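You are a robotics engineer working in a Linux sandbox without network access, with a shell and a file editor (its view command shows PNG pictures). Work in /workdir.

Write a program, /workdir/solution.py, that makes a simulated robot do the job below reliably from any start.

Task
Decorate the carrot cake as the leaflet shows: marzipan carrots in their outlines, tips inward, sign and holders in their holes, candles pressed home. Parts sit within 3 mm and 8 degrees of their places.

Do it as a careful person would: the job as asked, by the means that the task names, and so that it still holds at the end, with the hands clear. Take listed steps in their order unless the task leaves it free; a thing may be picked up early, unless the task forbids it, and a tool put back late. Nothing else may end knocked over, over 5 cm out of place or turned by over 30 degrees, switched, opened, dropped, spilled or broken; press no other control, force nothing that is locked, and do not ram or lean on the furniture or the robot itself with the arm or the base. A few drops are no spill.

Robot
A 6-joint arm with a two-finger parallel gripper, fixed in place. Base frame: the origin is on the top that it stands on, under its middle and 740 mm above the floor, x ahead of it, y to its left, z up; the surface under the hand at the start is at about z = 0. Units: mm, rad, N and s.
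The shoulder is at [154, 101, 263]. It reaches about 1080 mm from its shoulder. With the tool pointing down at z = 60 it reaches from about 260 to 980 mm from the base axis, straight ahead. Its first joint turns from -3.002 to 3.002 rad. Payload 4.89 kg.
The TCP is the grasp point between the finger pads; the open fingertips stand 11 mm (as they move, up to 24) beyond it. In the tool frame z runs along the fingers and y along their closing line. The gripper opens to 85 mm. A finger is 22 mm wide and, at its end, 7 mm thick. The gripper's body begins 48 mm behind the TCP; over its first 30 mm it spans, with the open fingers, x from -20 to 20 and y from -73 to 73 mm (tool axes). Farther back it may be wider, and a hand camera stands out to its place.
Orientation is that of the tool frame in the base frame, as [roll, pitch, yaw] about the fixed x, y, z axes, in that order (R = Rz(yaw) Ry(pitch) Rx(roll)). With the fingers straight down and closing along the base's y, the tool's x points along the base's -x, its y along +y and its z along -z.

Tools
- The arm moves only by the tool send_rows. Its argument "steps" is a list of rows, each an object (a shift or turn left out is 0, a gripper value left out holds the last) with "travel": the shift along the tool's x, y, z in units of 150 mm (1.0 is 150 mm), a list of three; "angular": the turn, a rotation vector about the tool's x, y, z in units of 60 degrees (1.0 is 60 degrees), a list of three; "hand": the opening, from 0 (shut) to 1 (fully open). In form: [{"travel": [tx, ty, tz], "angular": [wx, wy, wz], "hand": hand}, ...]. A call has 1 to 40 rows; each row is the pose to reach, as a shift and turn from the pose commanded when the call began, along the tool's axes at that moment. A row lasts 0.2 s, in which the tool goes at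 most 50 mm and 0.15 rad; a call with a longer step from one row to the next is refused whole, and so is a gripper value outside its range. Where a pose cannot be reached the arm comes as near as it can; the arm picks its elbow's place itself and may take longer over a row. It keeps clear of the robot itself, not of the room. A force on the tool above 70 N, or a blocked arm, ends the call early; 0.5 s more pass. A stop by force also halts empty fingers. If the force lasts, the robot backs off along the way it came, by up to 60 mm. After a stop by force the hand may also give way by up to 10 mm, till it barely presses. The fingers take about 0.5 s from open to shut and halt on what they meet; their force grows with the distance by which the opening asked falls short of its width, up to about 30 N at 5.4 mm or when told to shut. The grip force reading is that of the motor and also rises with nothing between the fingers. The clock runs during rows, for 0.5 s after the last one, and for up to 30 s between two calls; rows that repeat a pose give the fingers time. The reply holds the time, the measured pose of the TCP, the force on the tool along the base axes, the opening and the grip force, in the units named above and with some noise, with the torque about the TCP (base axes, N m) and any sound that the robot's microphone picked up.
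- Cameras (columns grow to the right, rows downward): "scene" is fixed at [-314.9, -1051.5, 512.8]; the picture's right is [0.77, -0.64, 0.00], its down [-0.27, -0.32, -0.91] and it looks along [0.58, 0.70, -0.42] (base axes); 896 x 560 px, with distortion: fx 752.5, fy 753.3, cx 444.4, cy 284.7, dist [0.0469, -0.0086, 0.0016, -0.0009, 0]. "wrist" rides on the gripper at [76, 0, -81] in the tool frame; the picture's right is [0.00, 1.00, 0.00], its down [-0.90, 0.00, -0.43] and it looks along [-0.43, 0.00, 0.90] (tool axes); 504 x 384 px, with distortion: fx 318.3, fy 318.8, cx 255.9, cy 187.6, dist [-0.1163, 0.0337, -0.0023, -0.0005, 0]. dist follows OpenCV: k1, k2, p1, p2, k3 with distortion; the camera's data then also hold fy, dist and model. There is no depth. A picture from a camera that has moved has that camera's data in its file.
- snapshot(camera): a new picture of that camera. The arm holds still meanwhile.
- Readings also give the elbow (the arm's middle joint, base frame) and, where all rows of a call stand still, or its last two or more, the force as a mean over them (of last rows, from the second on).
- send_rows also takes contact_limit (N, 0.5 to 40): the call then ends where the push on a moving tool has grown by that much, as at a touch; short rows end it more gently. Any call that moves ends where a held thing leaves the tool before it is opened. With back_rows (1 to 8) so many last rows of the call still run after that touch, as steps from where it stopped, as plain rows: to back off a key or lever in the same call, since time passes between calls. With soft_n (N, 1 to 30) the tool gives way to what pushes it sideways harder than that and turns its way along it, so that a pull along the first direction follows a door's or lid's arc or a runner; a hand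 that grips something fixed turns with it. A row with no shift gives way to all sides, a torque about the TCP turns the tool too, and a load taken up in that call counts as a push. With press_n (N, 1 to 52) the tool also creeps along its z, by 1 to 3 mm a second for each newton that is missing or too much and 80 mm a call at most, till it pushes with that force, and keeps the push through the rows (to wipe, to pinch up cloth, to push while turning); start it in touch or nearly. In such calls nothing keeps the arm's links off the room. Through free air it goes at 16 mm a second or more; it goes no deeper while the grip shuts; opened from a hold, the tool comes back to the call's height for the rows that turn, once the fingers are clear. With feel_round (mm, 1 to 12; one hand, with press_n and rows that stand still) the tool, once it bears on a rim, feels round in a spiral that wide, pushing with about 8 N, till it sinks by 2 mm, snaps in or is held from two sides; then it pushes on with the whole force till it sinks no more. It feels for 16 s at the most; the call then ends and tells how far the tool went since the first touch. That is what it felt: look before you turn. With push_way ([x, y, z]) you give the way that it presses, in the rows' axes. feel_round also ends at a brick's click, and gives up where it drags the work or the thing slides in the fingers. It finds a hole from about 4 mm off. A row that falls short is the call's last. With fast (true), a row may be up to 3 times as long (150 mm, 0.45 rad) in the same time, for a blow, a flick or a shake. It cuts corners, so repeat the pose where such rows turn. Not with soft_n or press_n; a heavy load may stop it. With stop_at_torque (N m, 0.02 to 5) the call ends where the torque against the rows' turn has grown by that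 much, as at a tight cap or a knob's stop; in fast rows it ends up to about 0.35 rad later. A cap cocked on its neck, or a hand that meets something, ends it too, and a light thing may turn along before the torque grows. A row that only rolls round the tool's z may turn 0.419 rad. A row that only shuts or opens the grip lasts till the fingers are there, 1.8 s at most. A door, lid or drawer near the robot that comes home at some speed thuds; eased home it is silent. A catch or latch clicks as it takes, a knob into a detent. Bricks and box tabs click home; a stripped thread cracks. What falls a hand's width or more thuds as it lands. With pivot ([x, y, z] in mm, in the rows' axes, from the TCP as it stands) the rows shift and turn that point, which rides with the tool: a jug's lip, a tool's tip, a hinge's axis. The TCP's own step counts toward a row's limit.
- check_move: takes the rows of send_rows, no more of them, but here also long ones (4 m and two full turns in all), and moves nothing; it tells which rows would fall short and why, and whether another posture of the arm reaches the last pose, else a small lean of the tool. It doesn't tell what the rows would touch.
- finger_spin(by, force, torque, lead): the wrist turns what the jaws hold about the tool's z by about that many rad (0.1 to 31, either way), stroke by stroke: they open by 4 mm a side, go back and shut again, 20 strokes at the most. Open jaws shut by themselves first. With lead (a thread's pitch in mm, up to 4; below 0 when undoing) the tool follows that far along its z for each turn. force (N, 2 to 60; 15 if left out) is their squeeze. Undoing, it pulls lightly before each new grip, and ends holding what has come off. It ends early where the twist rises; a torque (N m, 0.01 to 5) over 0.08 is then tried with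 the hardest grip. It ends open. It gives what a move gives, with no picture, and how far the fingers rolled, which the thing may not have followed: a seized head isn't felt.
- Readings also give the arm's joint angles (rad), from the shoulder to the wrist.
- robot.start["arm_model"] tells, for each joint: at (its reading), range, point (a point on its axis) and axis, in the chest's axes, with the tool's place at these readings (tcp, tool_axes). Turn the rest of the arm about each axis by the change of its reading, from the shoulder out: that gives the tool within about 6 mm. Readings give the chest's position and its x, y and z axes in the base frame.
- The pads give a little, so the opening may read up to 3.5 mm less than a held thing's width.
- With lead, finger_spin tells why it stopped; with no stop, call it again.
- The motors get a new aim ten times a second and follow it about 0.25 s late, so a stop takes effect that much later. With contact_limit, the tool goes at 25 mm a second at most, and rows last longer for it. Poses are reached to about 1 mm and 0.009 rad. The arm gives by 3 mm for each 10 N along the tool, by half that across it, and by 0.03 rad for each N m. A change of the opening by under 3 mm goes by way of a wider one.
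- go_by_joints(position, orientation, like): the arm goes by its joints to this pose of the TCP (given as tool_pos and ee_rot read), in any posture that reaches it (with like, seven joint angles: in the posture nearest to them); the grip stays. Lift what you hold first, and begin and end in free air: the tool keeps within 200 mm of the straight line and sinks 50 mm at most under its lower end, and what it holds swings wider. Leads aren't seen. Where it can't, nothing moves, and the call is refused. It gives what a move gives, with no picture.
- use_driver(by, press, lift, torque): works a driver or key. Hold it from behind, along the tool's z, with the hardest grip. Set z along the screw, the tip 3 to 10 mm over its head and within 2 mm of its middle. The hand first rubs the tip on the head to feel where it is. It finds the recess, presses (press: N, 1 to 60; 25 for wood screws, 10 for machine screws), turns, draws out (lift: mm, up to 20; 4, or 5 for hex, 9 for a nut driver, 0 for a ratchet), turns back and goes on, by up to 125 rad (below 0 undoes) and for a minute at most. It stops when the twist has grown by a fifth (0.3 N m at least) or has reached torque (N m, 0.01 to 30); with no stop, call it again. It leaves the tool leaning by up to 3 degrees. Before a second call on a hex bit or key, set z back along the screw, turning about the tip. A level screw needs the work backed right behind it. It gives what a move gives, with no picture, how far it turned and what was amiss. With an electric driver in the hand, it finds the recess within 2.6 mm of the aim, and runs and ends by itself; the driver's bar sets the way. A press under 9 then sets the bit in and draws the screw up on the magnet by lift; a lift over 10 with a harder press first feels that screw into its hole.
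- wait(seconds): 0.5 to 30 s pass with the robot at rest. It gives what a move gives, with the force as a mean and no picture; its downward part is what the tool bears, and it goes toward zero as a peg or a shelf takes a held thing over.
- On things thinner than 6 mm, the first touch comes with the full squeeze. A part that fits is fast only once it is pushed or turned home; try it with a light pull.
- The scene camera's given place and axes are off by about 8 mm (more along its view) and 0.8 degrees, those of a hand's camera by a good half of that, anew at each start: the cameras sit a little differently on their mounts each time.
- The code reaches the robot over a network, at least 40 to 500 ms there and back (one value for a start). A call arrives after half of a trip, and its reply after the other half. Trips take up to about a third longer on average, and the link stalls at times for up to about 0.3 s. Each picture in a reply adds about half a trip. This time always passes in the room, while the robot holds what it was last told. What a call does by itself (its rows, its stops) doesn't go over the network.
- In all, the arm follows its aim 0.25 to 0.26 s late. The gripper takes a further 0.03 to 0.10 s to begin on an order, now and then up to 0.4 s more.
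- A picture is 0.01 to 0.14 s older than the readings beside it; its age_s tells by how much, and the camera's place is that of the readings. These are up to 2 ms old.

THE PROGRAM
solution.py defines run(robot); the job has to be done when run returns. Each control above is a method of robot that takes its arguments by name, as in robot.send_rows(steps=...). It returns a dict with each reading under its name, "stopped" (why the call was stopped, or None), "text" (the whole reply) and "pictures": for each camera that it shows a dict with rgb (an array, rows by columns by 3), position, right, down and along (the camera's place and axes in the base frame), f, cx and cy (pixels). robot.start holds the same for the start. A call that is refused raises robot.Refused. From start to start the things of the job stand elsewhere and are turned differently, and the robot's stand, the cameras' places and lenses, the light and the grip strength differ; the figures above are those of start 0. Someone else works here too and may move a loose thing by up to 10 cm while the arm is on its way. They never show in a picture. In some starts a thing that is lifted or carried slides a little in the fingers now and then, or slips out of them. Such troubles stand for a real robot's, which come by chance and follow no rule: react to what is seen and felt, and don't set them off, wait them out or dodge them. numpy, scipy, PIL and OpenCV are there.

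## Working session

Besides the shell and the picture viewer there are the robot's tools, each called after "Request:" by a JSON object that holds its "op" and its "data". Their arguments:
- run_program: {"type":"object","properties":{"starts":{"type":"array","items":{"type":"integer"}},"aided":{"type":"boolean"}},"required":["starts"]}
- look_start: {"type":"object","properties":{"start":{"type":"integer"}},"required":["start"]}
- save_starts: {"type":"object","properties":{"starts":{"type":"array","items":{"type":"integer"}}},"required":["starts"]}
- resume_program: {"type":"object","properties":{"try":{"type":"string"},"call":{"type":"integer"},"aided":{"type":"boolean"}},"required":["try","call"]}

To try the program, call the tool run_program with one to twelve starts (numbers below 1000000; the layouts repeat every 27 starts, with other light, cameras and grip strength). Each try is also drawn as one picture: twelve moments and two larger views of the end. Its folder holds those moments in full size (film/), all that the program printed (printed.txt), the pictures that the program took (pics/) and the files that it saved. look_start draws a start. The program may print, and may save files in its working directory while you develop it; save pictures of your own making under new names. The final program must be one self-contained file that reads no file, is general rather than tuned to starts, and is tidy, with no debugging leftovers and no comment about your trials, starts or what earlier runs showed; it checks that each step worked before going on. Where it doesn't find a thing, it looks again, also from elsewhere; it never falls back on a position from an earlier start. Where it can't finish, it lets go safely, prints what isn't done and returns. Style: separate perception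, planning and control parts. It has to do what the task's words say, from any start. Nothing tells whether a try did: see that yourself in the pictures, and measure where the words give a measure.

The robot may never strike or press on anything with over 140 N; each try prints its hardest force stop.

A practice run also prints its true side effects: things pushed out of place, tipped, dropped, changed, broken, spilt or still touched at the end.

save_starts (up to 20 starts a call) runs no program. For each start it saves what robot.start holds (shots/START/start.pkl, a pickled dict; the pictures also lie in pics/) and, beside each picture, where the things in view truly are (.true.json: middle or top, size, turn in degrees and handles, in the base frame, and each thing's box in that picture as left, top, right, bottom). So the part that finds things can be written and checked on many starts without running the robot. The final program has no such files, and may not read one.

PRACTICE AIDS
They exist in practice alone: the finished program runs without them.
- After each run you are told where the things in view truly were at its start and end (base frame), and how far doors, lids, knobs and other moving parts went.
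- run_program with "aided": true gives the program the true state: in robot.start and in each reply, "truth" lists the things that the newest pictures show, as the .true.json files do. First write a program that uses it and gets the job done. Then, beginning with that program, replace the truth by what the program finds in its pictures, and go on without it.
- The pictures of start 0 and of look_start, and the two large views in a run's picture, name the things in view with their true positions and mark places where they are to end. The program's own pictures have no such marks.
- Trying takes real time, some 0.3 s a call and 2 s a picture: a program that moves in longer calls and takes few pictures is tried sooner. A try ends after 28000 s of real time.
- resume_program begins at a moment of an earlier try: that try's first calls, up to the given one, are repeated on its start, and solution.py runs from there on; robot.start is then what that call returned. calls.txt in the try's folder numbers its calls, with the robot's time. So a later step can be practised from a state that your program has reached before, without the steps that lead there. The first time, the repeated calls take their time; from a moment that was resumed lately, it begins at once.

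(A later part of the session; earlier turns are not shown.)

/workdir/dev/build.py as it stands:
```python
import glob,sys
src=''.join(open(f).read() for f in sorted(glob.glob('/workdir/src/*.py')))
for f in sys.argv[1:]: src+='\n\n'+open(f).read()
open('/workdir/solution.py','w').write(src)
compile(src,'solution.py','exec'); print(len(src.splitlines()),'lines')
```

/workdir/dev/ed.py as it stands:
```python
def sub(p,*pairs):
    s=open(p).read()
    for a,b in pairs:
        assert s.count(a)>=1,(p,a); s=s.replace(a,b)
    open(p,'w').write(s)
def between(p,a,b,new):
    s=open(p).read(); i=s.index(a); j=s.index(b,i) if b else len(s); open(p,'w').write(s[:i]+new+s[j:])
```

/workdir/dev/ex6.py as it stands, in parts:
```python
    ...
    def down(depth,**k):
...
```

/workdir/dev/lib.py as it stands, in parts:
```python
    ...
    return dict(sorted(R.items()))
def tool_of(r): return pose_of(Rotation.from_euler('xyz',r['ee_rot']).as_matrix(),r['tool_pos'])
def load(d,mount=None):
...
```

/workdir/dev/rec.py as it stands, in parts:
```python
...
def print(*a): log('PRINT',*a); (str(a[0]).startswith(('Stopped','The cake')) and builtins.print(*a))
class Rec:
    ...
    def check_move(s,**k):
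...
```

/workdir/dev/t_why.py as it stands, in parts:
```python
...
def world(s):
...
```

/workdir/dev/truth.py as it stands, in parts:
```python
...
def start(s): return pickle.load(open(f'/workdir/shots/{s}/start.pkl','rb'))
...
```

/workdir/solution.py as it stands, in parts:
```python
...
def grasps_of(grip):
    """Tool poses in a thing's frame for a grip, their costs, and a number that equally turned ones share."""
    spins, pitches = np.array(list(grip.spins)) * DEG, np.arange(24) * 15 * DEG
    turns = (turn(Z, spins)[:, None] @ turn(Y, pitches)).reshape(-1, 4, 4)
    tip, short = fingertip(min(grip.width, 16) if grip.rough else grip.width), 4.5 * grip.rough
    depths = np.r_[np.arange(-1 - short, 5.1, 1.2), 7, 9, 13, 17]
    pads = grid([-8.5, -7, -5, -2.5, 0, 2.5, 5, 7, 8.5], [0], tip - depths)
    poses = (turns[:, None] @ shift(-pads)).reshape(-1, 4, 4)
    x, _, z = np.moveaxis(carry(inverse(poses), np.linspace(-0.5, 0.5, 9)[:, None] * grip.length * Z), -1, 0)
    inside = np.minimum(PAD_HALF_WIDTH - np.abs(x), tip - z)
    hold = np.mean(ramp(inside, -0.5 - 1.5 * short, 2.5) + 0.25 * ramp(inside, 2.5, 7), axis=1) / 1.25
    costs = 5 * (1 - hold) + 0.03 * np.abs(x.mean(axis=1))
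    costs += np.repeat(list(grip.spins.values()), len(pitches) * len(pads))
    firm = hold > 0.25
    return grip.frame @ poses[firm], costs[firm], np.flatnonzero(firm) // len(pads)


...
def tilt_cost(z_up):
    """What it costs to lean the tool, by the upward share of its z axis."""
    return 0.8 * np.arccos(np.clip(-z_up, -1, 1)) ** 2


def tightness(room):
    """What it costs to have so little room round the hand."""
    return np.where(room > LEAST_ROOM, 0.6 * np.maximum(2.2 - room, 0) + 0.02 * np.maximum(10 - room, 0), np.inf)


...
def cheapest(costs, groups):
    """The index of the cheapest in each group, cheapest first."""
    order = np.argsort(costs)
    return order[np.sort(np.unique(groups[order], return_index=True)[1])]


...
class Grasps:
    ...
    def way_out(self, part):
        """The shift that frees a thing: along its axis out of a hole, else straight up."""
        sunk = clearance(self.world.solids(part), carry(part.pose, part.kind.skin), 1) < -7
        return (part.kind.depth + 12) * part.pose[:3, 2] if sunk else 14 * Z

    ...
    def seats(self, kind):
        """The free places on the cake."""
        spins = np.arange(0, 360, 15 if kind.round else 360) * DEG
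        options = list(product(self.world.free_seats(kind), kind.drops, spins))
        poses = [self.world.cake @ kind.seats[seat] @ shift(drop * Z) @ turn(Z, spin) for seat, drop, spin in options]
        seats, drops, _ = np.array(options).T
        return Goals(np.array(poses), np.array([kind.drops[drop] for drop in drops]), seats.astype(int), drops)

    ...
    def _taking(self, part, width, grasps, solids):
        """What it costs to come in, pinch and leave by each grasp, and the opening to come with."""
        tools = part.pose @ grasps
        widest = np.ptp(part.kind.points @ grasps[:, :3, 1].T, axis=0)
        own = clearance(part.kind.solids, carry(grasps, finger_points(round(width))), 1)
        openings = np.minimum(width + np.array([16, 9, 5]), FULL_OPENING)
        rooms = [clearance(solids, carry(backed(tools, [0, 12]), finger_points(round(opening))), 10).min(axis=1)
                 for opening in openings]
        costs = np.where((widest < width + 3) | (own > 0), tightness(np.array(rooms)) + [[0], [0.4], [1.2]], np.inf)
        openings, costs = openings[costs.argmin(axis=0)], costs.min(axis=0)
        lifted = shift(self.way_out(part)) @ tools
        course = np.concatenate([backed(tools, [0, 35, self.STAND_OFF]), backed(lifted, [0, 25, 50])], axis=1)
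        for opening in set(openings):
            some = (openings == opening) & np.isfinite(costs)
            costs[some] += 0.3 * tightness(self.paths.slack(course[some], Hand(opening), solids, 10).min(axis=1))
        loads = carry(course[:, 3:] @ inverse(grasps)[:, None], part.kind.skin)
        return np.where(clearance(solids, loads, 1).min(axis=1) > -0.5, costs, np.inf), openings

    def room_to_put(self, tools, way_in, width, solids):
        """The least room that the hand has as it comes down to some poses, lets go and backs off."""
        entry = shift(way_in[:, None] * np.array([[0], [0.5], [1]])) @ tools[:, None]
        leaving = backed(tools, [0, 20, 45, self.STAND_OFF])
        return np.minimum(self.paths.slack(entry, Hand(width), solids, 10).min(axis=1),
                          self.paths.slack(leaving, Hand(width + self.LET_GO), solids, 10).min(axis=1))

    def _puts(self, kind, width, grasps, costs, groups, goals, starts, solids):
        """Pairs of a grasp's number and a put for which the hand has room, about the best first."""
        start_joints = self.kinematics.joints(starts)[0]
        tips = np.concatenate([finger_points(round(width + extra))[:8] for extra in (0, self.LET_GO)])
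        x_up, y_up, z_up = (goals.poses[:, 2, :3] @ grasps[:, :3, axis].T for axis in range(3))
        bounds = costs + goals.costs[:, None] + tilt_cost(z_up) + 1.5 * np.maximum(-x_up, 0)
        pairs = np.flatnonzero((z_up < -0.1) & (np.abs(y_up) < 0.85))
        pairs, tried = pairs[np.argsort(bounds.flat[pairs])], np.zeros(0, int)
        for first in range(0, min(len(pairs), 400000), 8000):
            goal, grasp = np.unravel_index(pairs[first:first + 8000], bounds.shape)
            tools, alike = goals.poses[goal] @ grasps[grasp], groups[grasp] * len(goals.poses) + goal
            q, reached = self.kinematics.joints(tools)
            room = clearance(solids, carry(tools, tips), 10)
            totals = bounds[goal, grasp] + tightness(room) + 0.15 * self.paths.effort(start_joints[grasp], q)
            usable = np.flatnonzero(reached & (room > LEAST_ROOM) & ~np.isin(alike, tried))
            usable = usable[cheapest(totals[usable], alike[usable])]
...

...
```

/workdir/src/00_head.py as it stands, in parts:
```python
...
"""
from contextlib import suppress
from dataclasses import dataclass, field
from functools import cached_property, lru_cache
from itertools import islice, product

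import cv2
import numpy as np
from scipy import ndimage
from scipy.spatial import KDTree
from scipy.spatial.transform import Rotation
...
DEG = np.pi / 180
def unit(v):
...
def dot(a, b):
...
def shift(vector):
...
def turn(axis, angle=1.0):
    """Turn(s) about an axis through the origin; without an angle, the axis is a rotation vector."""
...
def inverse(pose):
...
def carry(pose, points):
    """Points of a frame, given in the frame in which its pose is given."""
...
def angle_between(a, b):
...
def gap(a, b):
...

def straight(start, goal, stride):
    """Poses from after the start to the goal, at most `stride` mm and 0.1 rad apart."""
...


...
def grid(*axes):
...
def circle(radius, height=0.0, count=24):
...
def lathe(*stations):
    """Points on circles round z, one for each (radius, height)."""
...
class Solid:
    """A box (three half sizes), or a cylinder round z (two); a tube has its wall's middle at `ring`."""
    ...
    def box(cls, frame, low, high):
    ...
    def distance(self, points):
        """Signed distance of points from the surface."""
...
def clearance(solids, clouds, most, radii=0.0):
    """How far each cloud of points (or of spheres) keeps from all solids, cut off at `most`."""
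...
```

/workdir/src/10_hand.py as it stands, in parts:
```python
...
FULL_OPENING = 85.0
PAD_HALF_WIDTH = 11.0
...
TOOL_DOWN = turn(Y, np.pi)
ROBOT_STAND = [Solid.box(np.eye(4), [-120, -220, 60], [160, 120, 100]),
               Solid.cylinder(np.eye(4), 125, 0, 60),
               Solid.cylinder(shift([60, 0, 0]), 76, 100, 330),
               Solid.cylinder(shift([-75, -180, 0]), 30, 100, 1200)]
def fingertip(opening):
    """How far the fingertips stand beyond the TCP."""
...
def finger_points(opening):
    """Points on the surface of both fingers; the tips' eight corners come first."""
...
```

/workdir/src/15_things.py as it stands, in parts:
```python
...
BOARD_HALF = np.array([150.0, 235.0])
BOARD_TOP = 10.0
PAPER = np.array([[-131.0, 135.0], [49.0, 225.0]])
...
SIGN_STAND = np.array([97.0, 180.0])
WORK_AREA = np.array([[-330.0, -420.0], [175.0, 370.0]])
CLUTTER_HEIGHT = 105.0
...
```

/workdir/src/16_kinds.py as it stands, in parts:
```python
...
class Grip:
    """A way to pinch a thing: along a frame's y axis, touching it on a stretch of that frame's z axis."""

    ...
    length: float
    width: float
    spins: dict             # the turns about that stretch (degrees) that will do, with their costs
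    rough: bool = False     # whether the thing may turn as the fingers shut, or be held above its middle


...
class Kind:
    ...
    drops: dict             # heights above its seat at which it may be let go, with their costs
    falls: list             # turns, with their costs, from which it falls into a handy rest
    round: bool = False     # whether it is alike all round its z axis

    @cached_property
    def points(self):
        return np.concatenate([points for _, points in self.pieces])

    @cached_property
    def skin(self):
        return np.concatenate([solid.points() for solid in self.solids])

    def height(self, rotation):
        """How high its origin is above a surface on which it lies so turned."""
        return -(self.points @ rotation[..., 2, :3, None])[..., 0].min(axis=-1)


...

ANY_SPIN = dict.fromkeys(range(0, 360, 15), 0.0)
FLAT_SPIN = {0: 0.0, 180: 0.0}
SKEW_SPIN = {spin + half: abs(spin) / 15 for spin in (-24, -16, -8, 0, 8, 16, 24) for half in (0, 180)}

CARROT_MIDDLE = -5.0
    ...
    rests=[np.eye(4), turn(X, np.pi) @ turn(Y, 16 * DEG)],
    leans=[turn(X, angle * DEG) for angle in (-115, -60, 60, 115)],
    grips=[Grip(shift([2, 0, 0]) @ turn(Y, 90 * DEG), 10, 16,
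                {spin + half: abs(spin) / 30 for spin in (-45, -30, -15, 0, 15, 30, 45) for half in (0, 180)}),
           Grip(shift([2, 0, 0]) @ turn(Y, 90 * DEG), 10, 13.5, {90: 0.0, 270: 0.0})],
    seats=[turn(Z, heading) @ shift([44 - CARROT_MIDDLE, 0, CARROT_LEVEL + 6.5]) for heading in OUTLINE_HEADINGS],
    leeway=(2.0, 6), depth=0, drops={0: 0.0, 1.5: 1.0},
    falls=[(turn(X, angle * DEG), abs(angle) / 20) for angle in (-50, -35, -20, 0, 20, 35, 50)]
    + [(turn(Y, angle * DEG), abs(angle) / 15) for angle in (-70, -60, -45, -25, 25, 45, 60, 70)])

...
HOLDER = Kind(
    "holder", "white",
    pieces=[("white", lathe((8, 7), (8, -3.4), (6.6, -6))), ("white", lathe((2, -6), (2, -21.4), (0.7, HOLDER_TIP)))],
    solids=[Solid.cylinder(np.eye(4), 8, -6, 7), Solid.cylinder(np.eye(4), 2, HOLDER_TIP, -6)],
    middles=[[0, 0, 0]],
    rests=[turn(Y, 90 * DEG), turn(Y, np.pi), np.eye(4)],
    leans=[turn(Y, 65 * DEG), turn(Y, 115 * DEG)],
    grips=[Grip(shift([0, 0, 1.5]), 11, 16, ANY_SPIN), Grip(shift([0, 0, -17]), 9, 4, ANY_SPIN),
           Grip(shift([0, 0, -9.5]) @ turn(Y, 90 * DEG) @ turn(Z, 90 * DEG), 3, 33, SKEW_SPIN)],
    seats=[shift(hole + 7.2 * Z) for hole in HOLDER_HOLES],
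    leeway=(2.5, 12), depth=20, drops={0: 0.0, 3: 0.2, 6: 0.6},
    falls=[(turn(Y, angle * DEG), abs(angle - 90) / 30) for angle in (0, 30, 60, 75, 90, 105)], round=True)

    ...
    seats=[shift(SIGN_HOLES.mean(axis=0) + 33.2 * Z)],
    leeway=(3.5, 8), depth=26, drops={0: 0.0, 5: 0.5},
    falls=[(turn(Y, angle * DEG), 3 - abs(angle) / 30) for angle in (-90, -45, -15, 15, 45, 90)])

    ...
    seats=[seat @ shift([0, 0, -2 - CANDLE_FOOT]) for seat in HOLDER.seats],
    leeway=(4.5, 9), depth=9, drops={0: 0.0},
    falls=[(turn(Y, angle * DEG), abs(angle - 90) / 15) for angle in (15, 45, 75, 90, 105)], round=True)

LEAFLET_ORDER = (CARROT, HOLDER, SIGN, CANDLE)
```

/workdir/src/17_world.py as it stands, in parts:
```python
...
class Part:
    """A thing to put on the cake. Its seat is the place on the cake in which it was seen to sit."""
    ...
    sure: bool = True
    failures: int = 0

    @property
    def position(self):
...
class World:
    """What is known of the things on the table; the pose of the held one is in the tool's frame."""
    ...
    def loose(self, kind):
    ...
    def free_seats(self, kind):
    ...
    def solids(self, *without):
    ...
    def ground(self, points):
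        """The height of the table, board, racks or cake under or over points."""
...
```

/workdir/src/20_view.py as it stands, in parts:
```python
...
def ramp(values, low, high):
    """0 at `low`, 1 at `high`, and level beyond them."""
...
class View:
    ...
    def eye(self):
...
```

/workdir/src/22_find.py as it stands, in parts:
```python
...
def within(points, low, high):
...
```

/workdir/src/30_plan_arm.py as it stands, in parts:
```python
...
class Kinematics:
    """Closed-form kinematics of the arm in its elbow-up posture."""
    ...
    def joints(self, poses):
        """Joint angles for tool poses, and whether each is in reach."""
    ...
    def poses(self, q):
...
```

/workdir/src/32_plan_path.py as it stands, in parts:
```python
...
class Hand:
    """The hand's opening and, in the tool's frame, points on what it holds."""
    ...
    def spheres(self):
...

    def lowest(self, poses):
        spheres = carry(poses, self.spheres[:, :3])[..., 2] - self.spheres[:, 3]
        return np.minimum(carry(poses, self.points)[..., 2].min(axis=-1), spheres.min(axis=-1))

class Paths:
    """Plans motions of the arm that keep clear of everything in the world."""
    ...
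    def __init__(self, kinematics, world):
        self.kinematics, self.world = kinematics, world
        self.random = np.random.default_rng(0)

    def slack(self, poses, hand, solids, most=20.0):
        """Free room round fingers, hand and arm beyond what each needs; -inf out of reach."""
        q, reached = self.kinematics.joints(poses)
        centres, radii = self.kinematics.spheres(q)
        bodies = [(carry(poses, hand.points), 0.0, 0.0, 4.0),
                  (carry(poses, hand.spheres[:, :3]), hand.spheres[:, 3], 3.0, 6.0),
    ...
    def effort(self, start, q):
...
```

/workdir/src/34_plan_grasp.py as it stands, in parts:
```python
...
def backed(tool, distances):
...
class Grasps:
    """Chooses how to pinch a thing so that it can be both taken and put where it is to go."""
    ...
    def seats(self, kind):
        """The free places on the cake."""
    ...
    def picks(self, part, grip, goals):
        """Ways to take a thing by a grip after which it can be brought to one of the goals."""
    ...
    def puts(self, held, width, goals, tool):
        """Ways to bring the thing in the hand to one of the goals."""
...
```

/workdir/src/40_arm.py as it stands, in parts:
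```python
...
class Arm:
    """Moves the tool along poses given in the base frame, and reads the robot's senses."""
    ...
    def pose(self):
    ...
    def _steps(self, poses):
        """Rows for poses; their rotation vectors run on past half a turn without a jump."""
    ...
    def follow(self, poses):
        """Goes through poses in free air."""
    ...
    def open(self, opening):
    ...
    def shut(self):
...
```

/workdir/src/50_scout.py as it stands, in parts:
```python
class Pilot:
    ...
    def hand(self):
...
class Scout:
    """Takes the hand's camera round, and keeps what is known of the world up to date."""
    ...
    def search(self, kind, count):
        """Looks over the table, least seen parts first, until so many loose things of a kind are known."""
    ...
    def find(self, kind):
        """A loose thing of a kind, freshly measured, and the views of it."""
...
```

```bash
cd /workdir && grep -h "check REFUSED" runs/015_*/log.txt | sed -E 's/.*\(row ([0-9]+): //; s/short by [0-9.]+ mm and [0-9.]+ rad//' | cut -c1-110 | sort | uniq -c | sort -rn | head; sed -n '895,916p' runs/015_start26/log.txt | sed -E 's/ +/ /g' | cut -c1-150; cat > dev/t_26.py <<'E'
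from lib import *
S=pickle.load(open('runs/015_start26/shots.pkl','rb')); KK={k.name:k for k in LEAFLET_ORDER}
x=[x for x in S if x['n']<870][-1]; w=World(x['board'],x['cake'],[Part(KK[n],p,s,u) for n,p,s,u in x['parts']])
G=Grasps(Paths(Kinematics(TR.start(26)),w)); part=min(w.loose(HOLDER),key=lambda p:gap(p.position,x['reading']['tool_pos']))
print(x['tag'],part.position,w.free_seats(HOLDER))
pk=next(G.picks(part,HOLDER.grips[0],G.seats(HOLDER))); w.parts.remove(part); held=Part(HOLDER,inverse(pk.grasp))
for put in islice(G.puts(held,16,G.seats(HOLDER),part.pose@pk.grasp),12):
    T=backed(put.pose@pk.grasp,[0,70]); q=G.kinematics.joints(T)[0]; c,r=G.kinematics.spheres(q)
    print(put.seat,put.drop,T[0,:3,3].round(),T[0,:3,2],np.degrees(q).round(),[clearance([s],c,99,r).round() for s in ROBOT_STAND][1:],sep=' ')
E
./py dev/t_26.py | tr -d '\n' | sed -E 's/ +/ /g; s/\)\]/)]\n/g; s/array//g' | cut -c1-220
```

```text
     28 the arm would meet the robot's body; ; another posture of the arm reaches the last pose)
     21 the arm would meet the robot's body; ; no clear posture reaches the last pose from here; it does with the tool
 #853 t=1454.3 rows 13 [212.4, -757.2, 106.2] [-180. 0. -80.] F [-0.6, 0.1, 0.6] o 85.4 0.0 
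 #854 snap 115 wrist examine
EXAMINE holder [ 266.3 -770.6 8. ] tilt 90 yaw 0 err [-0.2 0.3 -0. ] ttilt 90 tyaw 90.0
TAKE holder grip 0 w16 o32 30v pad(2,3)
 #855 t=1457.7 rows 1 [212.6, -757.1, 106.2] [-180. 0. -80.] F [0.2, 0.7, 0.2] o 31.9 0.1 ['mean force: [0.1, 0.12, -0.02]']
 #857 t=1461.5 rows 14 [310.9, -769.0, 87.1] [-180. 30. 1.] F [0.6, 0.2, 0.0] o 31.9 0.0 
 #858 snap 116 wrist pinch/confirm
CONFIRM holder [ 266.4 -770.6 8. ] tilt 90 yaw 0 err [-0.1 0.3 -0. ] ttilt 90 tyaw 90.0
 #859 t=1463.1 rows 2 [311.7, -770.3, 88.3] [180. 30. 0.] F [0.7, 0.7, -0.3] o 31.9 0.1 
 #860 t=1466.3 rows 13 {'contact_limit': 4.0} [281.9, -772.0, 38.2] [180. 30. 0.] F [-0.4, -0.6, 0.4] o 31.9 0.1 
 #861 t=1467.3 rows 2 [282.3, -770.2, 38.3] [180. 30. 0.] F [-1.1, -0.2, 0.4] o 31.9 0.0 
 #862 t=1469.6 rows 8 {'contact_limit': 4.0} [277.3, -769.1, 27.5] [180. 30. 0.] F [-0.2, -0.1, 0.2] o 31.9 0.1 
 #863 t=1470.6 rows 2 [276.9, -770.9, 26.3] [180. 30. 0.] F [0.1, 0.5, 0.3] o 31.9 0.0 
 #864 t=1471.6 rows 2 [275.9, -770.6, 28.5] [180. 30. 0.] F [-0.3, 0.3, 0.2] o 31.9 0.0 
 #865 t=1472.6 rows 2 [276.3, -769.6, 27.4] [180. 30. 0.] F [-0.3, -0.3, -0.5] o 31.9 0.1 
 #866 t=1473.7 rows 2 [275.8, -770.7, 27.6] [180. 30. 0.] F [0.1, -0.3, 0.4] o 31.9 0.0 
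 #867 t=1474.7 rows 1 [276.3, -771.0, 27.7] [180. 30. 0.] F [-0.6, 0.2, 0.4] o 15.5 38.6 ['mean force: [-0.14, -0.24, -0.11]']
TOOK True 15.5
 #868 t=1476.3 rows 5 [276.1, -771.3, 41.8] [180. 30. 0.] F [-0.4, 0.2, -0.5] o 15.5 39.1 
 #869 t=1478.2 rows 6 [301.3, -770.6, 86.5] [180. 30. 0.] F [-0.2, 0.0, -0.8] o 15.5 38.0 
 #870 check REFUSED would fall short: row 40 (row 40: the arm would meet the robot's body; short by 69.0 mm and 0.0 rad; another posture of the arm re
PRINT Trying again: the hand cannot bring the holder there.
pinch/confirm [ 266.33 -770.61 7.99] [1]1 6.0 [ 300. -488. 101.] [ 0. -0.86 -0.5 ] [[ -71. 52. 135. 245. 106. -170.] [ -67. 46. 144. 247. 110. -168.]] [([99., 99.]), ([97., 95.]), ([99., 99.])]
```

```bash
cd /workdir && cat dev/probe.py | head -30; cat > dev/probe2.py <<'E'
import pickle,re
Scout.report_hand=lambda *a:None
def run(robot):
    arm=Arm(robot); w=World(); P=Paths(Kinematics(robot.start),w); K=P.kinematics; rng=np.random.default_rng(1); out=[]
    q0=K.joints(arm.pose)[0]; H=Hand(32)
    while len(out)<900:
        r=rng.uniform(220,700); a=rng.uniform(-100,30)*DEG
        T=shift([r*np.cos(a),r*np.sin(a),rng.uniform(25,220)])@turn(Z,rng.uniform(0,6.28))@turn(X,rng.normal()*15*DEG)@turn(Y,rng.choice([-1,1])*rng.uniform(15,80)*DEG)@TOOL_DOWN
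        q,ok=K.joints(T)
        if not ok or P.slack(T,H,w.solids())<1: continue
        Q=np.linspace(q0,q,41)[1:]; poses=K.poses(Q)
        if P.slack(poses,H,w.solids()).min()<1: continue
        try: t=robot.check_move(steps=arm._steps(poses))['text']
        except robot.Refused as e: continue
        out.append((Q,t))
    pickle.dump(out,open('probe.pkl','wb')); print(sum('fall short' in t for _,t in out))
E
./py dev/build.py dev/probe2.py
```

```text
import pickle,re
def run(robot):
    K=Kinematics(robot.start); rng=np.random.default_rng(0)
    def pose(r): return pose_of(Rotation.from_euler('xyz',r['ee_rot']).as_matrix(),r['tool_pos'])
    T0=pose(robot.start); q0,ok=K.joints(T0); print(q0,robot.start['joint angles'])
    out=[]
    for k in range(260):
        while True:
            if k%2: p=[rng.uniform(0,260),rng.uniform(-330,200),rng.uniform(25,60)]
            else: p=[rng.uniform(-100,150),rng.uniform(-750,-260),rng.uniform(25,200)]
            a=rng.uniform(0,2*np.pi)
            T=shift(p)@turn([np.cos(a),np.sin(a),0],rng.uniform(0,1.1))@turn(Z,rng.uniform(-np.pi,np.pi))@TOOL_DOWN
            q,ok=K.joints(T)
            if not ok: continue
            far=T@shift([0,0,-60]); far[:3,3]+=[170,-30 if p[1]<-200 else 0,40]
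            qf,ok=K.joints(far)
            if ok and abs(qf[5]-q[5])<1.5: break
        Q=np.concatenate([np.linspace(q0,qf,7)[1:],np.linspace(qf,q,35)[1:]])
        P=inverse(T0)@K.poses(Q)
        hand=[0.35,1.0][k%4//2]
        try: c=robot.check_move(steps=[dict(travel=(x[:3,3]/150).tolist(),angular=(rotation_vector(x)/(np.pi/3)).tolist(),hand=hand) for x in P])
        except robot.Refused as e: out.append((Q,'refused '+str(e),hand)); continue
        out.append((Q,c['text'],hand))
    pickle.dump(out,open('probe.pkl','wb'))
2081 lines
```

Request:
{"op": "run_program", "data": {"starts": [26], "aided": true}}

```text
start 26: the program ran to its end; ended at 124 s after 900 calls; force stops 0; side effects: none; picture: runs/016_start26/film.png
truly, at the start (base frame, mm): carrot cake middle [262.0, -470.0, 46.0], turned -90.0 degrees; candle holder middle [126.0, -660.0, 18.0], turned -157.0 degrees; candle holder middle [122.0, -699.0, 18.0], turned 101.0 degrees; candle holder middle [98.0, -594.0, 17.0], turned -101.0 degrees; candle holder middle [331.0, -725.0, 8.0], turned 111.0 degrees; marzipan carrot middle [101.0, -312.0, 7.0], turned -91.0 degrees; marzipan carrot middle [220.0, -290.0, 17.0], turned -82.0 degrees; marzipan carrot middle [121.0, -410.0, 17.0], turned 108.0 degrees; birthday sign middle [359.0, -290.0, 48.0], turned -90.0 degrees; birthday candle middle [157.0, -680.0, 41.0], turned 90.0 degrees; birthday candle middle [212.0, -680.0, 41.0], turned 90.0 degrees; birthday candle middle [267.0, -680.0, 41.0], turned 90.0 degrees; birthday candle middle [322.0, -680.0, 41.0], turned 90.0 degrees; cake board middle [262.0, -470.0, 16.0], turned -90.0 degrees; leaflet middle [522.0, -470.0, 133.0], turned -90.0 degrees
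truly, at the end (base frame, mm): carrot cake middle [262.0, -470.0, 46.0], turned -90.0 degrees; candle holder middle [126.0, -660.0, 18.0], turned -157.0 degrees; candle holder middle [122.0, -699.0, 18.0], turned 101.0 degrees; candle holder middle [98.0, -594.0, 17.0], turned -101.0 degrees; candle holder middle [331.0, -725.0, 8.0], turned 111.0 degrees; marzipan carrot middle [101.0, -312.0, 7.0], turned -91.0 degrees; marzipan carrot middle [220.0, -290.0, 17.0], turned -82.0 degrees; marzipan carrot middle [121.0, -410.0, 17.0], turned 108.0 degrees; birthday sign middle [359.0, -290.0, 48.0], turned -90.0 degrees; birthday candle middle [157.0, -680.0, 41.0], turned 90.0 degrees; birthday candle middle [212.0, -680.0, 41.0], turned 90.0 degrees; birthday candle middle [267.0, -680.0, 41.0], turned 90.0 degrees; birthday candle middle [322.0, -680.0, 41.0], turned 90.0 degrees; cake board middle [262.0, -470.0, 16.0], turned -90.0 degrees; leaflet middle [522.0, -470.0, 133.0], turned -90.0 degrees
9
```

```bash
cd /workdir && cat > dev/t_pr2.py <<'E'
from lib import *
import re
O=pickle.load(open('runs/016_start26/probe.pkl','rb')); K=Kinematics(TR.start(26)); H=Hand(32)
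def self_gap(q):
    c,r=K.spheres(q); T=K.poses(q); h=carry(T,H.spheres[:,:3])
    d=np.linalg.norm(c[...,:,None,:]-h[...,None,:,:],axis=-1)-r[:,None]-H.spheres[:,3]
    a=np.linalg.norm(c[...,:4,None,:]-c[...,None,18:,:],axis=-1)-r[:4,None]-r[18:]
    b=np.linalg.norm(c[...,4:14,None,:]-c[...,None,25:,:],axis=-1)-r[4:14,None]-r[25:]
    return np.stack([d[...,:4,:].min((-1,-2)),d[...,4:18,:].min((-1,-2)),a.min((-1,-2)),b.min((-1,-2))],-1)
ok=np.concatenate([Q[-1:] for Q,t in O if 'fall short' not in t]); g=self_gap(ok)
print('ok min',np.sort(g,0)[[0,3,10,30]].round(), 'q3 max',np.degrees(np.sort(ok[:,3])[-12:]).round(),np.degrees(np.sort(ok[:,3])[:5]).round())
for Q,t in O:
    if 'fall short' in t:
        n=int(re.search(r'row (\d+)',t).group(1)); q=Q[n-1]; c,r=K.spheres(q); T=K.poses(q)
        print(n,np.degrees(q).round(),self_gap(q).round(),[int(clearance([s],c,99,r)) for s in ROBOT_STAND],[int(clearance([s],carry(T,H.spheres[:,:3]),99,H.spheres[:,3])) for s in ROBOT_STAND],t[t.find(':',20):][:50])
print(self_gap(np.array([[-71,52,135,245,106,-170],[-67,46,144,247,110,-168]])*DEG))
E
./py dev/t_pr2.py
```

```text
ok min [[112.   6.  34.  19.]
 [139.   8.  71.  29.]
 [164.  10.  89.  42.]
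 [190.  26. 101.  56.]] q3 max [249. 251. 251. 251. 254. 255. 257. 257. 260. 261. 262. 262.] [21. 27. 31. 32. 32.]
40 [-102.  -39.  160.  135.   78.  -52.] [223.  99.  83. 125.] [99, 99, 15, 83] [99, 99, 86, 99] : the arm would meet the robot's body; short by 9.
37 [ -64.   48.  149.  235.  122. -128.] [167.  54.  90.  59.] [27, 99, 81, 99] [70, 99, 99, 99] : the arm would meet the robot's body; short by 4.
37 [ -60.  -44.  155.  102.   74. -126.] [215. 103.  96. 134.] [99, 99, 54, 99] [99, 99, 89, 99] : the arm would meet the robot's body; short by 16
38 [ -80.  -43.  157.   81.   43. -101.] [183. 121.  93. 134.] [99, 99, 39, 97] [99, 99, 99, 99] : the arm would meet the robot's body; short by 3.
40 [-42.  11. 160. 203.  78. 168.] [184. 100. 105.  74.] [99, 99, 22, 99] [99, 99, 99, 99] : the arm would meet the robot's body; short by 4.
40 [ -23.   22.  160.  180.  119. -127.] [204.  65.  97.  99.] [99, 99, 25, 99] [78, 99, 99, 99] : the arm would meet the robot's body; short by 5.
40 [-15.  24. 161. 223.  46. -50.] [139. 117.  72.  48.] [99, 99, 22, 99] [99, 99, 99, 99] : the arm would meet the robot's body; short by 11
39 [-29. -30. 149.  93.  87.  -6.] [163.  92. 114. 134.] [99, 99, 79, 99] [99, 99, 57, 99] : the arm would meet the robot's body; short by 11
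40 [-54.  43. 160. 221.  40. -34.] [140. 120.  80.  50.] [69, 99, 15, 99] [99, 99, 99, 99] : the arm would meet the robot's body; short by 15
[[202.33  62.98 122.25  50.76]
 [167.89  57.6   86.22  49.99]]
```

```bash
cd /workdir && cp -r src dev/src_015
cat > /tmp/e1.py <<'E'
from ed import *
sub('src/00_head.py',
 ('from contextlib import suppress\nfrom dataclasses import dataclass, field\n','import re\nfrom contextlib import suppress\nfrom dataclasses import dataclass, field, replace\n'),
 ('from itertools import islice, product\n','from itertools import islice, product\nfrom typing import Callable\n'),
 ('from scipy.spatial import KDTree','from scipy.spatial import ConvexHull, KDTree'),
 ('''def straight(start, goal, stride):''','''def alike(a, b, distance, angle):
    """Whether poses are less than a distance and an angle apart."""
    trace = np.sum(a[..., :3, :3] * b[..., :3, :3], axis=(-1, -2))
    return (np.linalg.norm((a - b)[..., :3, 3], axis=-1) < distance) & (trace > 1 + 2 * np.cos(angle))


def straight(start, goal, stride):'''))
sub('src/15_things.py',('[[-330.0, -420.0], [175.0, 370.0]]','[[-350.0, -450.0], [175.0, 430.0]]'))
sub('src/16_kinds.py',
 ('''    spins: dict             # the turns about that stretch (degrees) that will do, with their costs
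    rough: bool = False     # whether the thing may turn as the fingers shut, or be held above its middle
''','''    spins: dict             # the turns about that stretch (degrees) that will do, with their costs
'''),
 ('''    falls: list             # turns, with their costs, from which it falls into a handy rest
''','''    awkward: Callable       # how badly it will lie when let go, by the upward direction in its frame
'''),
 ('''    def height(self, rotation):
        """How high its origin is above a surface on which it lies so turned."""
        return -(self.points @ rotation[..., 2, :3, None])[..., 0].min(axis=-1)
''','''    @cached_property
    def shell(self):
        """Points all over its surface, about 3 mm apart."""
        corners_of = np.concatenate([points[ConvexHull(points).simplices] for _, points in self.pieces])
        points = np.linspace(corners_of, np.roll(corners_of, 1, axis=1), 30).reshape(-1, 3)
        return points[np.unique(np.round(points / 3), axis=0, return_index=True)[1]]

    def height(self, up):
        """How high its origin is above a surface on which it lies with a direction of its frame upward."""
        return -(up @ self.points.T).min(axis=-1)
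'''),
 ('''ANY_SPIN = dict''','''def carrot_awkwardness(up):
    """A carrot falls flat unless it is rolled too far; from a steep pitch it falls any way."""
    roll, pitch = np.arctan2(np.abs(up[..., 1]), up[..., 2]) / DEG, np.abs(angle_between(up, X) / DEG - 90)
    return np.where(roll < 34, roll / 25, 3 + roll / 30) + (pitch / 40) ** 2 + 2 * (pitch > 52)


def holder_awkwardness(up):
    """A holder falls on its side unless its cup is far down."""
    tilt = angle_between(up, Z) / DEG
    return np.abs(tilt - 90) / 30 + 4 * (tilt > 108)


ANY_SPIN = dict'''),
 ('''SKEW_SPIN = {spin + half: abs(spin) / 15 for spin in (-24, -16, -8, 0, 8, 16, 24) for half in (0, 180)}
''',''),
 ('for angle in (-115, -60, 60, 115)]','for angle in (-135, -110, -60, 60, 110, 135)]'),
 ('''13.5, {90: 0.0, 270: 0.0})],''','''14,
                {spin + half: abs(spin) / 20 for spin in (-24, -12, 0, 12, 24) for half in (90, 270)})],'''),
 ('''drops={0: 0.0, 1.5: 1.0},
    falls=[(turn(X, angle * DEG), abs(angle) / 20) for angle in (-50, -35, -20, 0, 20, 35, 50)]
    + [(turn(Y, angle * DEG), abs(angle) / 15) for angle in (-70, -60, -45, -25, 25, 45, 60, 70)])''',
  '''drops={0: 0.0, 1.5: 1.0}, awkward=carrot_awkwardness)'''),
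 ('leans=[turn(Y, 65 * DEG), turn(Y, 115 * DEG)],','leans=[turn(Y, angle * DEG) for angle in (40, 65, 115, 140)],'),
 ('''ANY_SPIN),
           Grip(shift([0, 0, -9.5]) @ turn(Y, 90 * DEG) @ turn(Z, 90 * DEG), 3, 33, SKEW_SPIN)],''','ANY_SPIN)],'),
 ('''6: 0.6},
    falls=[(turn(Y, angle * DEG), abs(angle - 90) / 30) for angle in (0, 30, 60, 75, 90, 105)], round=True)''','''6: 0.6}, awkward=holder_awkwardness, round=True)'''),
 ('''5: 0.5},
    falls=[(turn(Y, angle * DEG), 3 - abs(angle) / 30) for angle in (-90, -45, -15, 15, 45, 90)])''','''5: 0.5}, awkward=lambda up: 4 - 4 * np.abs(up[..., 0]))'''),
 ('''drops={0: 0.0},
    falls=[(turn(Y, angle * DEG), abs(angle - 90) / 15) for angle in (15, 45, 75, 90, 105)], round=True)''','''drops={0: 0.0}, awkward=lambda up: 5 * np.abs(up[..., 2]), round=True)'''))
sub('src/17_world.py',('''    failures: int = 0
''','''    failures: int = 0
    tried: tuple = ()       # the tool's poses in which it has been pinched or shoved
'''))
sub('src/32_plan_path.py',
 ('''    def lowest(self, poses):
        spheres = carry(poses, self.spheres[:, :3])[..., 2] - self.spheres[:, 3]
''','''    def lowest(self, poses, spare=0.0):
        """The height of the lowest point, with some room to spare round all but the fingers."""
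        spheres = carry(poses, self.spheres[:, :3])[..., 2] - self.spheres[:, 3] - spare
'''),
 ('''        self.random = np.random.default_rng(0)
''','''        self.random, self.refused = np.random.default_rng(0), []

    def shun(self, pose):
        """Takes note that the robot finds a pose out of reach."""
        self.refused.append(self.kinematics.joints(pose)[0])
'''),
 ('''        centres, radii = self.kinematics.spheres(q)
''','''        for refused in self.refused:
            reached = reached & (np.abs(q - refused)[..., :5].max(axis=-1) > 2.5 * DEG)
        centres, radii = self.kinematics.spheres(q)
'''))
E
./py /tmp/e1.py
cat > src/34_plan_grasp.py <<'E'


LEAST_ROOM = 1.0
STAND_OFF = 70.0
LET_GO = 8.0
FIRM, WEAK = 0.5, 0.2


def attitudes(headings, tilts, leans):
    """Turns of the tool from straight down: leans about its closing line, tilts of that line, headings."""
    heading, tilt, lean = grid(headings, tilts, leans).T * DEG
    return turn(Z, heading) @ turn(X, tilt) @ turn(Y, lean) @ TOOL_DOWN


def on_tiptoe(turns, opening):
    """The tool, so turned, with the lowest part of its fingertips at the origin."""
    tips = carry(turns, finger_points(opening)[:8])
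    lowest = tips[..., 2].min(axis=1, keepdims=True)
    shares = ramp(tips[..., 2] - lowest, 9, 0)[..., None]
    return shift(-np.c_[(shares * tips[..., :2]).sum(axis=1) / shares.sum(axis=1), lowest]) @ turns


@lru_cache(maxsize=None)
def grasps_of(grip, least_hold):
    """Tool poses in a thing's frame for a grip, their costs, and a number that equally turned ones share."""
    spins, pitches = np.array(list(grip.spins)) * DEG, np.arange(24) * 15 * DEG
    turns = (turn(Z, spins)[:, None] @ turn(Y, pitches)).reshape(-1, 4, 4)
    tip, depths = fingertip(grip.width), np.r_[np.arange(0.2, 5.1, 0.8), 7, 9, 13, 17]
    pads = grid([-8.5, -7, -5.5, -4, -2, 0, 2, 4, 5.5, 7, 8.5], [0], tip - depths)
    poses = (turns[:, None] @ shift(-pads)).reshape(-1, 4, 4)
    x, _, z = np.moveaxis(carry(inverse(poses), np.linspace(-0.5, 0.5, 9)[:, None] * grip.length * Z), -1, 0)
    inside = np.minimum(PAD_HALF_WIDTH - np.abs(x), tip - z)
    hold = np.mean(ramp(inside, -0.5, 2.5) + 0.25 * ramp(inside, 2.5, 7), axis=1) / 1.25
    costs = 5 * (1 - hold) + 0.03 * np.abs(x.mean(axis=1))
    costs += np.repeat(list(grip.spins.values()), len(pitches) * len(pads))
    kept = hold > least_hold
    return grip.frame @ poses[kept], costs[kept], np.flatnonzero(kept) // len(pads)


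def tilt_cost(z_up):
    """What it costs to lean the tool, by the upward share of its z axis."""
    return 0.8 * np.arccos(np.clip(-z_up, -1, 1)) ** 2


def tightness(room):
    """What it costs to have so little room round the hand."""
    return np.where(room > LEAST_ROOM, 0.6 * np.maximum(2.2 - room, 0) + 0.02 * np.maximum(10 - room, 0), np.inf)


def backed(tool, distances):
    return tool[..., None, :, :] @ shift(-np.array(distances, float)[:, None] * Z)


def cheapest(costs, groups):
    """The index of the cheapest in each group, cheapest first."""
    order = np.argsort(costs)
    return order[np.sort(np.unique(groups[order], return_index=True)[1])]


def untried(part, tools):
    """Which tool poses differ from all in which a thing has been handled."""
    return ~np.any([np.zeros(len(tools), bool), *(alike(tools, tried, 9, 20 * DEG) for tried in part.tried)], axis=0)


@dataclass
class Put:
    """Where to let a thing go: its pose, the shift up to where it hovers first, and the seat (or -1) below."""

    pose: np.ndarray
    way_in: np.ndarray
    seat: int
    drop: float

    def course(self, held):
        """The tool's poses when it hovers, when it lets go and when it has backed off."""
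        tool, far = backed(self.pose @ inverse(held), [0, STAND_OFF])
        return shift(self.way_in) @ tool, tool, far


@dataclass
class Goals:
    """Several puts, field by field, and their costs."""

    poses: np.ndarray
    ways_in: np.ndarray
    seats: np.ndarray
    drops: np.ndarray
    costs: np.ndarray

    def put(self, index):
        return Put(self.poses[index], self.ways_in[index], self.seats[index], self.drops[index])


@dataclass
class Pick:
    """How to take a thing, and a put that can follow."""

    grip: Grip
    grasp: np.ndarray       # the tool's pose in the frame of the thing as it lies
    held: np.ndarray        # the thing's pose in the tool's frame, once the pads have turned it
    opening: float
    put: Put


@dataclass
class Shove:
    """A level stroke of the shut fingers from a pose of the tool, and how far it should move a thing."""

    start: np.ndarray
    stroke: np.ndarray
    way: np.ndarray


class Places:
    """Chooses where a thing is to be let go: on the cake, or on open ground from which it can be taken better."""

    RELEASES = attitudes([0], np.arange(-55, 56, 11), np.arange(-75, 76, 15))
    USUAL_PINCHES = shift(3 * Z) @ on_tiptoe(attitudes(np.arange(0, 360, 45), [0], [-40, -20, 0, 20, 40]), 32)

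    def __init__(self, paths):
        self.paths, self.world, self.kinematics = paths, paths.world, paths.kinematics

    def seats(self, kind):
        """The free places on the cake."""
        spins = np.arange(0, 360, 15 if kind.round else 360)
        seats, drops, spins = grid(self.world.free_seats(kind), kind.drops, spins).T
        seats, costs = seats.astype(int), np.array([kind.drops[drop] for drop in drops])
        poses = self.world.cake @ np.array(kind.seats)[seats] @ shift(drops[:, None] * Z) @ turn(Z, spins * DEG)
        return Goals(poses, (kind.depth + 25) * poses[:, :3, 2], seats, drops, costs)

    def access(self, spots, solids):
        """The share of the usual pinches for which there is room at each of some spots on the ground."""
        tools = backed(shift(spots)[:, None] @ self.USUAL_PINCHES, [0, STAND_OFF])
        return np.mean(self.paths.slack(tools, Hand(32), solids, 3).min(axis=2) > LEAST_ROOM, axis=1)

    def open_ground(self, near, without=None):
        """Spots of bare, level ground that the hand can reach from most sides, the best ones near a point."""
        solids = self.world.solids(without)
        flat = grid(np.arange(-240, 111, 43), np.arange(-350, 351, 50))
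        flat = flat[~within(flat, PAPER[0] - 35, PAPER[1] + 35)]
        spots = carry(self.world.board, np.c_[flat, BOARD_TOP * within(flat, 40 - BOARD_HALF, BOARD_HALF - 40)])
        spots = spots[clearance(solids, spots[:, None] + lathe((0, 6), (20, 6), (40, 6)), 6) > 5]
        return spots[np.argsort(np.linalg.norm(spots - near, axis=1) - 1200 * self.access(spots, solids))[:8]]

    def releases(self, kind, width, grasps):
        """For each grasp and attitude: what it costs to let go so, the TCP's height, and the thing's fall."""
        ups = self.RELEASES[:, 2, :3] @ np.swapaxes(grasps[:, :3, :3], 1, 2)
        touching = kind.height(ups) + dot(ups, grasps[:, None, :3, 3])
        lowest = np.minimum(*(Hand(opening).lowest(self.RELEASES, 3) for opening in (width, width + LET_GO)))
        heights = np.maximum(touching + 0.5, 1.3 * LEAST_ROOM - lowest)
        falls = heights - touching
        costs = kind.awkward(ups) + falls / 5 + np.maximum(falls - 12, 0) + 0.3 * tilt_cost(self.RELEASES[:, 2, 2])
        return costs, heights, falls

    def benches(self, kind, width, grasp, spots):
        """Poses over some spots from which a thing, held by a grasp, falls so that it lies well."""
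        costs, heights, falls = (values[0] for values in self.releases(kind, width, grasp[None]))
        headings = np.arange(0, 360, 30) + self.paths.random.integers(30)
        spot, heading, way = grid(range(len(spots)), headings, np.argsort(costs)[:12]).astype(int).T
        tools = shift(spots[spot] + heights[way, None] * Z) @ turn(Z, heading * DEG) @ self.RELEASES[way]
        return Goals(tools @ inverse(grasp), np.tile(40 * Z, (len(way), 1)), np.full(len(way), -1), falls[way],
                     3 * costs[way] + 0.1 * spot)

    def _room(self, tools, ways_in, width, solids):
        """The least room that the hand has as it comes down to some poses, lets go and backs off."""
        entry = shift(ways_in[:, None] * np.array([[0], [0.5], [1]])) @ tools[:, None]
        leaving = backed(tools, [0, 20, 45, STAND_OFF])
        return np.minimum(self.paths.slack(entry, Hand(width), solids, 10).min(axis=1),
                          self.paths.slack(leaving, Hand(width + LET_GO), solids, 10).min(axis=1))

    def pairs(self, width, grasps, costs, groups, goals, starts, solids):
        """Pairs of a grasp's number and a put for which the hand has room, about the best first."""
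        start_joints = self.kinematics.joints(starts)[0]
        tips = np.concatenate([finger_points(round(width + extra))[:8] for extra in (0, LET_GO)])
        x_up, y_up, z_up = (goals.poses[:, 2, :3] @ grasps[:, :3, axis].T for axis in range(3))
        bounds = costs + goals.costs[:, None] + tilt_cost(z_up) + 1.5 * np.maximum(-x_up, 0)
        pairs = np.flatnonzero((z_up < -0.1) & (np.abs(y_up) < 0.85))
        pairs, tried = pairs[np.argsort(bounds.flat[pairs])], np.zeros(0, int)
        for first in range(0, min(len(pairs), 400000), 8000):
            goal, grasp = np.unravel_index(pairs[first:first + 8000], bounds.shape)
            tools, sorts = goals.poses[goal] @ grasps[grasp], groups[grasp] * len(goals.poses) + goal
            q, reached = self.kinematics.joints(tools)
            room = clearance(solids, carry(tools, tips), 10)
            totals = bounds[goal, grasp] + tightness(room) + 0.15 * self.paths.effort(start_joints[grasp], q)
            usable = np.flatnonzero(reached & (room > LEAST_ROOM) & ~np.isin(sorts, tried))
            usable = usable[cheapest(totals[usable], sorts[usable])]
            for batch in filter(len, np.array_split(usable, len(usable) // 150 + 1)):
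                tried = np.r_[tried, sorts[batch]]
                room = self._room(tools[batch], goals.ways_in[goal[batch]], width, solids)
                for index in batch[np.argsort(totals[batch] + tightness(room))][:np.sum(room > LEAST_ROOM)]:
                    yield grasp[index], goals.put(goal[index])
                if len(tried) > 5000:
                    return

    def puts(self, held, width, goals, tool, solids):
        """Ways to bring a thing, which has a pose in the tool's frame, to one of the goals."""
        none = np.zeros(1, int)
        return (put for _, put in self.pairs(width, inverse(held)[None], none, none, goals, tool[None], solids))


class Grasps:
    """Chooses how to pinch a thing so that it can be both taken and put down, or else how to shove it."""

    SKEWS = (0, 20, -20, 40, -40, 60, -60)
    SHOVERS = on_tiptoe(attitudes(np.arange(0, 360, 22.5), [-20, 0, 20], np.arange(-60, 61, 15)), 0)

    def __init__(self, places):
        self.places, self.paths, self.world, self.kinematics = places, places.paths, places.world, places.kinematics

    def way_out(self, part):
        """The shift that frees a thing: along its axis out of a hole, else straight up."""
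        sunk = clearance(self.world.solids(part), carry(part.pose, part.kind.skin), 1) < -7
        return (part.kind.depth + 12) * part.pose[:3, 2] if sunk else 6 * Z

    def _taking(self, part, turned, width, grasps, solids):
        """What it costs to come in, pinch and leave by each grasp, and the opening to come with."""
        tools = turned @ grasps
        across = (carry(part.pose, part.kind.points) @ tools[:, :3, 1].T) - dot(tools[:, :3, 3], tools[:, :3, 1])
        needed = np.maximum(2 * np.round(np.abs(across).max(axis=0)), width)
        choices = np.minimum(needed + np.array([[16], [9], [5]]), FULL_OPENING)
        rooms = np.zeros(choices.shape)
        for opening in np.unique(choices):
            near = backed(tools[np.nonzero(choices == opening)[1]], [0, 12])
            rooms[choices == opening] = clearance(solids, carry(near, finger_points(round(opening))), 10).min(axis=1)
        widest = np.ptp(part.kind.points @ grasps[:, :3, 1].T, axis=0)
        shuts = (widest < width + 3) | (clearance(part.kind.solids, carry(grasps, finger_points(round(width))), 1) > 0)
        costs = np.where(shuts, tightness(rooms) + [[0], [0.4], [1.2]], np.inf)
        openings, costs = choices[costs.argmin(axis=0), np.arange(len(tools))], costs.min(axis=0)
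        lifted = shift(self.way_out(part)) @ tools
        course = np.concatenate([backed(tools, [0, 35, STAND_OFF]), backed(lifted, [0, 25, 50])], axis=1)
        for opening in np.unique(openings[np.isfinite(costs)]):
            some = (openings == opening) & np.isfinite(costs)
            costs[some] += 0.3 * tightness(self.paths.slack(course[some], Hand(opening), solids, 10).min(axis=1))
        loads = carry(course[:, 3:] @ inverse(grasps)[:, None], part.kind.points[::5])
        return np.where(clearance(solids, loads, 1).min(axis=1) > -0.5, costs, np.inf), openings

    def _lots(self, part, turned, grip, least_hold, solids, extra_cost=None):
        """Grasps by which a thing can be taken if the pads turn it so, with costs, groups and openings, in lots."""
        grasps, costs, groups = grasps_of(grip, least_hold)
        tools = turned @ grasps
        keep = (tools[:, 2, 2] < -0.15) & (np.abs(tools[:, 2, 1]) < 0.65)
        keep[keep] = self.kinematics.joints(tools[keep])[1] & untried(part, tools[keep])
        keep[keep] = clearance(solids, carry(tools[keep], finger_points(round(grip.width))[:8]), 2) > LEAST_ROOM
        grasps, groups = grasps[keep], groups[keep]
        costs = costs[keep] + tilt_cost(tools[keep, 2, 2]) + 2 * np.abs(tools[keep, 2, 1])
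        if extra_cost is not None and len(grasps):
            best = cheapest(costs, groups)
            extras = dict(zip(groups[best], extra_cost(grasps[best])))
            costs = costs + [extras[group] for group in groups]
        order = np.argsort(costs)
        for first in range(0, len(order), 600):
            lot = order[first:first + 600]
            extra, openings = self._taking(part, turned, grip.width, grasps[lot], solids)
            fine = np.isfinite(extra)
            if fine.any():
                yield grasps[lot][fine], (costs[lot] + extra)[fine], groups[lot][fine], openings[fine]

    def for_seats(self, part, least_hold):
        """Ways to take a thing after which it can be put into a free place on the cake."""
        solids, goals = self.world.solids(part), self.places.seats(part.kind)
        for grip in part.kind.grips:
            offers = {}
            for grasps, costs, groups, openings in self._lots(part, part.pose, grip, least_hold, solids):
                for index, put in self.places.pairs(grip.width, grasps, costs, groups, goals, part.pose @ grasps, solids):
                    offers[groups[index]] = offers.get(groups[index], 0) + 1
                    if offers[groups[index]] < 4:
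                        yield Pick(grip, grasps[index], inverse(grasps[index]), openings[index], put)

    def _for_bench(self, part, turned, grip, least_hold, solids):
        """The best few grasps of a grip by which a thing can be taken and laid down well, with costs and openings."""
        def letting_go(grasps):
            return 1.5 * self.places.releases(part.kind, grip.width, grasps)[0].min(axis=1)

        for grasps, costs, groups, openings in self._lots(part, turned, grip, least_hold, solids, letting_go):
            return [(costs[index], grip, grasps[index], openings[index]) for index in cheapest(costs, groups)[:6]]
        return []

    def for_benches(self, part, least_hold):
        """Ways to take a thing to open ground; where no other will do, the pads turn it as they shut."""
        solids, spots = self.world.solids(part), None
        pivot = shift(carry(part.pose, part.kind.grips[0].frame[:3, 3]))
        sunk = min(clearance(solids, carry(part.pose, part.kind.points), 0), 0)
        for skew in self.SKEWS:
            turned = pivot @ turn(Z, skew * DEG) @ inverse(pivot) @ part.pose
            if clearance(solids, carry(turned, part.kind.points), 0) < sunk - 1:
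                continue
            options = [option for grip in part.kind.grips
                       for option in self._for_bench(part, turned, grip, least_hold, solids)]
            for _, grip, grasp, opening in sorted(options, key=lambda option: option[0]):
                spots = self.places.open_ground(part.position, part) if spots is None else spots
                goals = self.places.benches(part.kind, grip.width, grasp, spots)
                for put in islice(self.places.puts(inverse(grasp), grip.width, goals, turned @ grasp, solids), 1):
                    yield Pick(grip, inverse(part.pose) @ turned @ grasp, inverse(grasp), opening, put)

    def shoves(self, part):
        """Ways to shove a thing that cannot be pinched to where the hand has more room, best first."""
        solids, shell = self.world.solids(part), carry(part.pose, part.kind.shell)
        ways = np.concatenate([circle(length, count=16) for length in (25, 45, 70)])
        tracks = shell + 2 * Z + (ways[:, None] * np.linspace(0.1, 1, 6)[:, None])[:, :, None]
        ways = ways[clearance(solids, tracks, 0).min(axis=1) > -0.5]
        ends = part.position + ways
        ends[:, 2] = self.world.ground(ends)
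        worth = self.places.access(ends, solids) - np.linalg.norm(ways, axis=1) / 500
        strokes = [stroke for index in np.argsort(-worth)[:16]
                   for stroke in self._strokes(part, shell, ways[index], -4 * worth[index], solids)]
        return [shove for _, shove in sorted(strokes, key=lambda stroke: stroke[0])]

    def _strokes(self, part, shell, way, base_cost, solids):
        """The best few strokes, with their costs, that meet a thing squarely and move it by a way."""
        ahead, middle = unit(way), carry(part.pose, part.kind.grips[0].frame[:3, 3])
        floor = self.world.ground(shell[shell[:, 2].argmin()])
        tools = np.concatenate([shift([*middle[:2], floor + lift]) @ self.SHOVERS for lift in (1.2, BOARD_TOP + 1.2)])
        ends = shift(np.array([-20 * ahead, way - 10 * ahead]))[:, None] @ tools
        keep = self.kinematics.joints(ends)[1].all(axis=0)
        keep &= clearance(solids, carry(ends, finger_points(0)[:8]), 2).min(axis=0) > LEAST_ROOM
        tools, steps = tools[keep], np.arange(-60, 1, 3.0)
        # The gap between fingers and thing shrinks as fast as the fingers go if they meet it squarely.
        tip = fingertip(0)
        fingers = Solid.box(np.eye(4), [-PAD_HALF_WIDTH, -7, tip - 60], [PAD_HALF_WIDTH, 7, tip])
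        gaps = fingers.distance(carry(inverse(shift(steps[:, None] * ahead) @ tools[:, None]), shell[::2])).min(axis=2)
        rows, touch = np.arange(len(tools)), np.argmax(gaps < 2, axis=1)
        square = (gaps[rows, touch - 1] - gaps[rows, touch]) / 3
        starts = shift((steps[touch] - 9)[:, None] * ahead) @ tools
        strokes = way + (9 + gaps[rows, touch])[:, None] * ahead
        costs = base_cost + 4 * (1 - square) + tilt_cost(tools[:, 2, 2])
        chosen = np.flatnonzero((touch > 0) & (square > 0.7) & untried(part, starts))
        chosen = chosen[np.argsort(costs[chosen])][:150]
        if not len(chosen):
            return []
        sweep = shift(strokes[chosen, None] * np.linspace(0, 1, 6)[:, None]) @ starts[chosen, None]
        course = np.concatenate([sweep, backed(sweep[:, -1], [35, STAND_OFF])], axis=1)
        coming = backed(starts[chosen], [0, 15, 35, STAND_OFF])
        room = np.minimum(self.paths.slack(course, Hand(0), solids, 3).min(axis=1),
                          self.paths.slack(coming, Hand(0), self.world.solids(), 3).min(axis=1))
        return [(costs[index], Shove(starts[index], strokes[index], way)) for index in chosen[room > LEAST_ROOM][:2]]
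E
grep -n "height(" src/*.py
```

```text
src/16_kinds.py:52:    def height(self, up):
src/24_parts.py:92:        reached = np.flatnonzero(above < kind.height(rest))
src/24_parts.py:93:        if not len(reached) or above[reached[0]] < kind.height(rest) - 12:
src/24_parts.py:112:            flat[2, 3] = world.ground(pose[:3, 3]) + kind.height(rest)
src/34_plan_grasp.py:148:        touching = kind.height(ups) + dot(ups, grasps[:, None, :3, 3])
```

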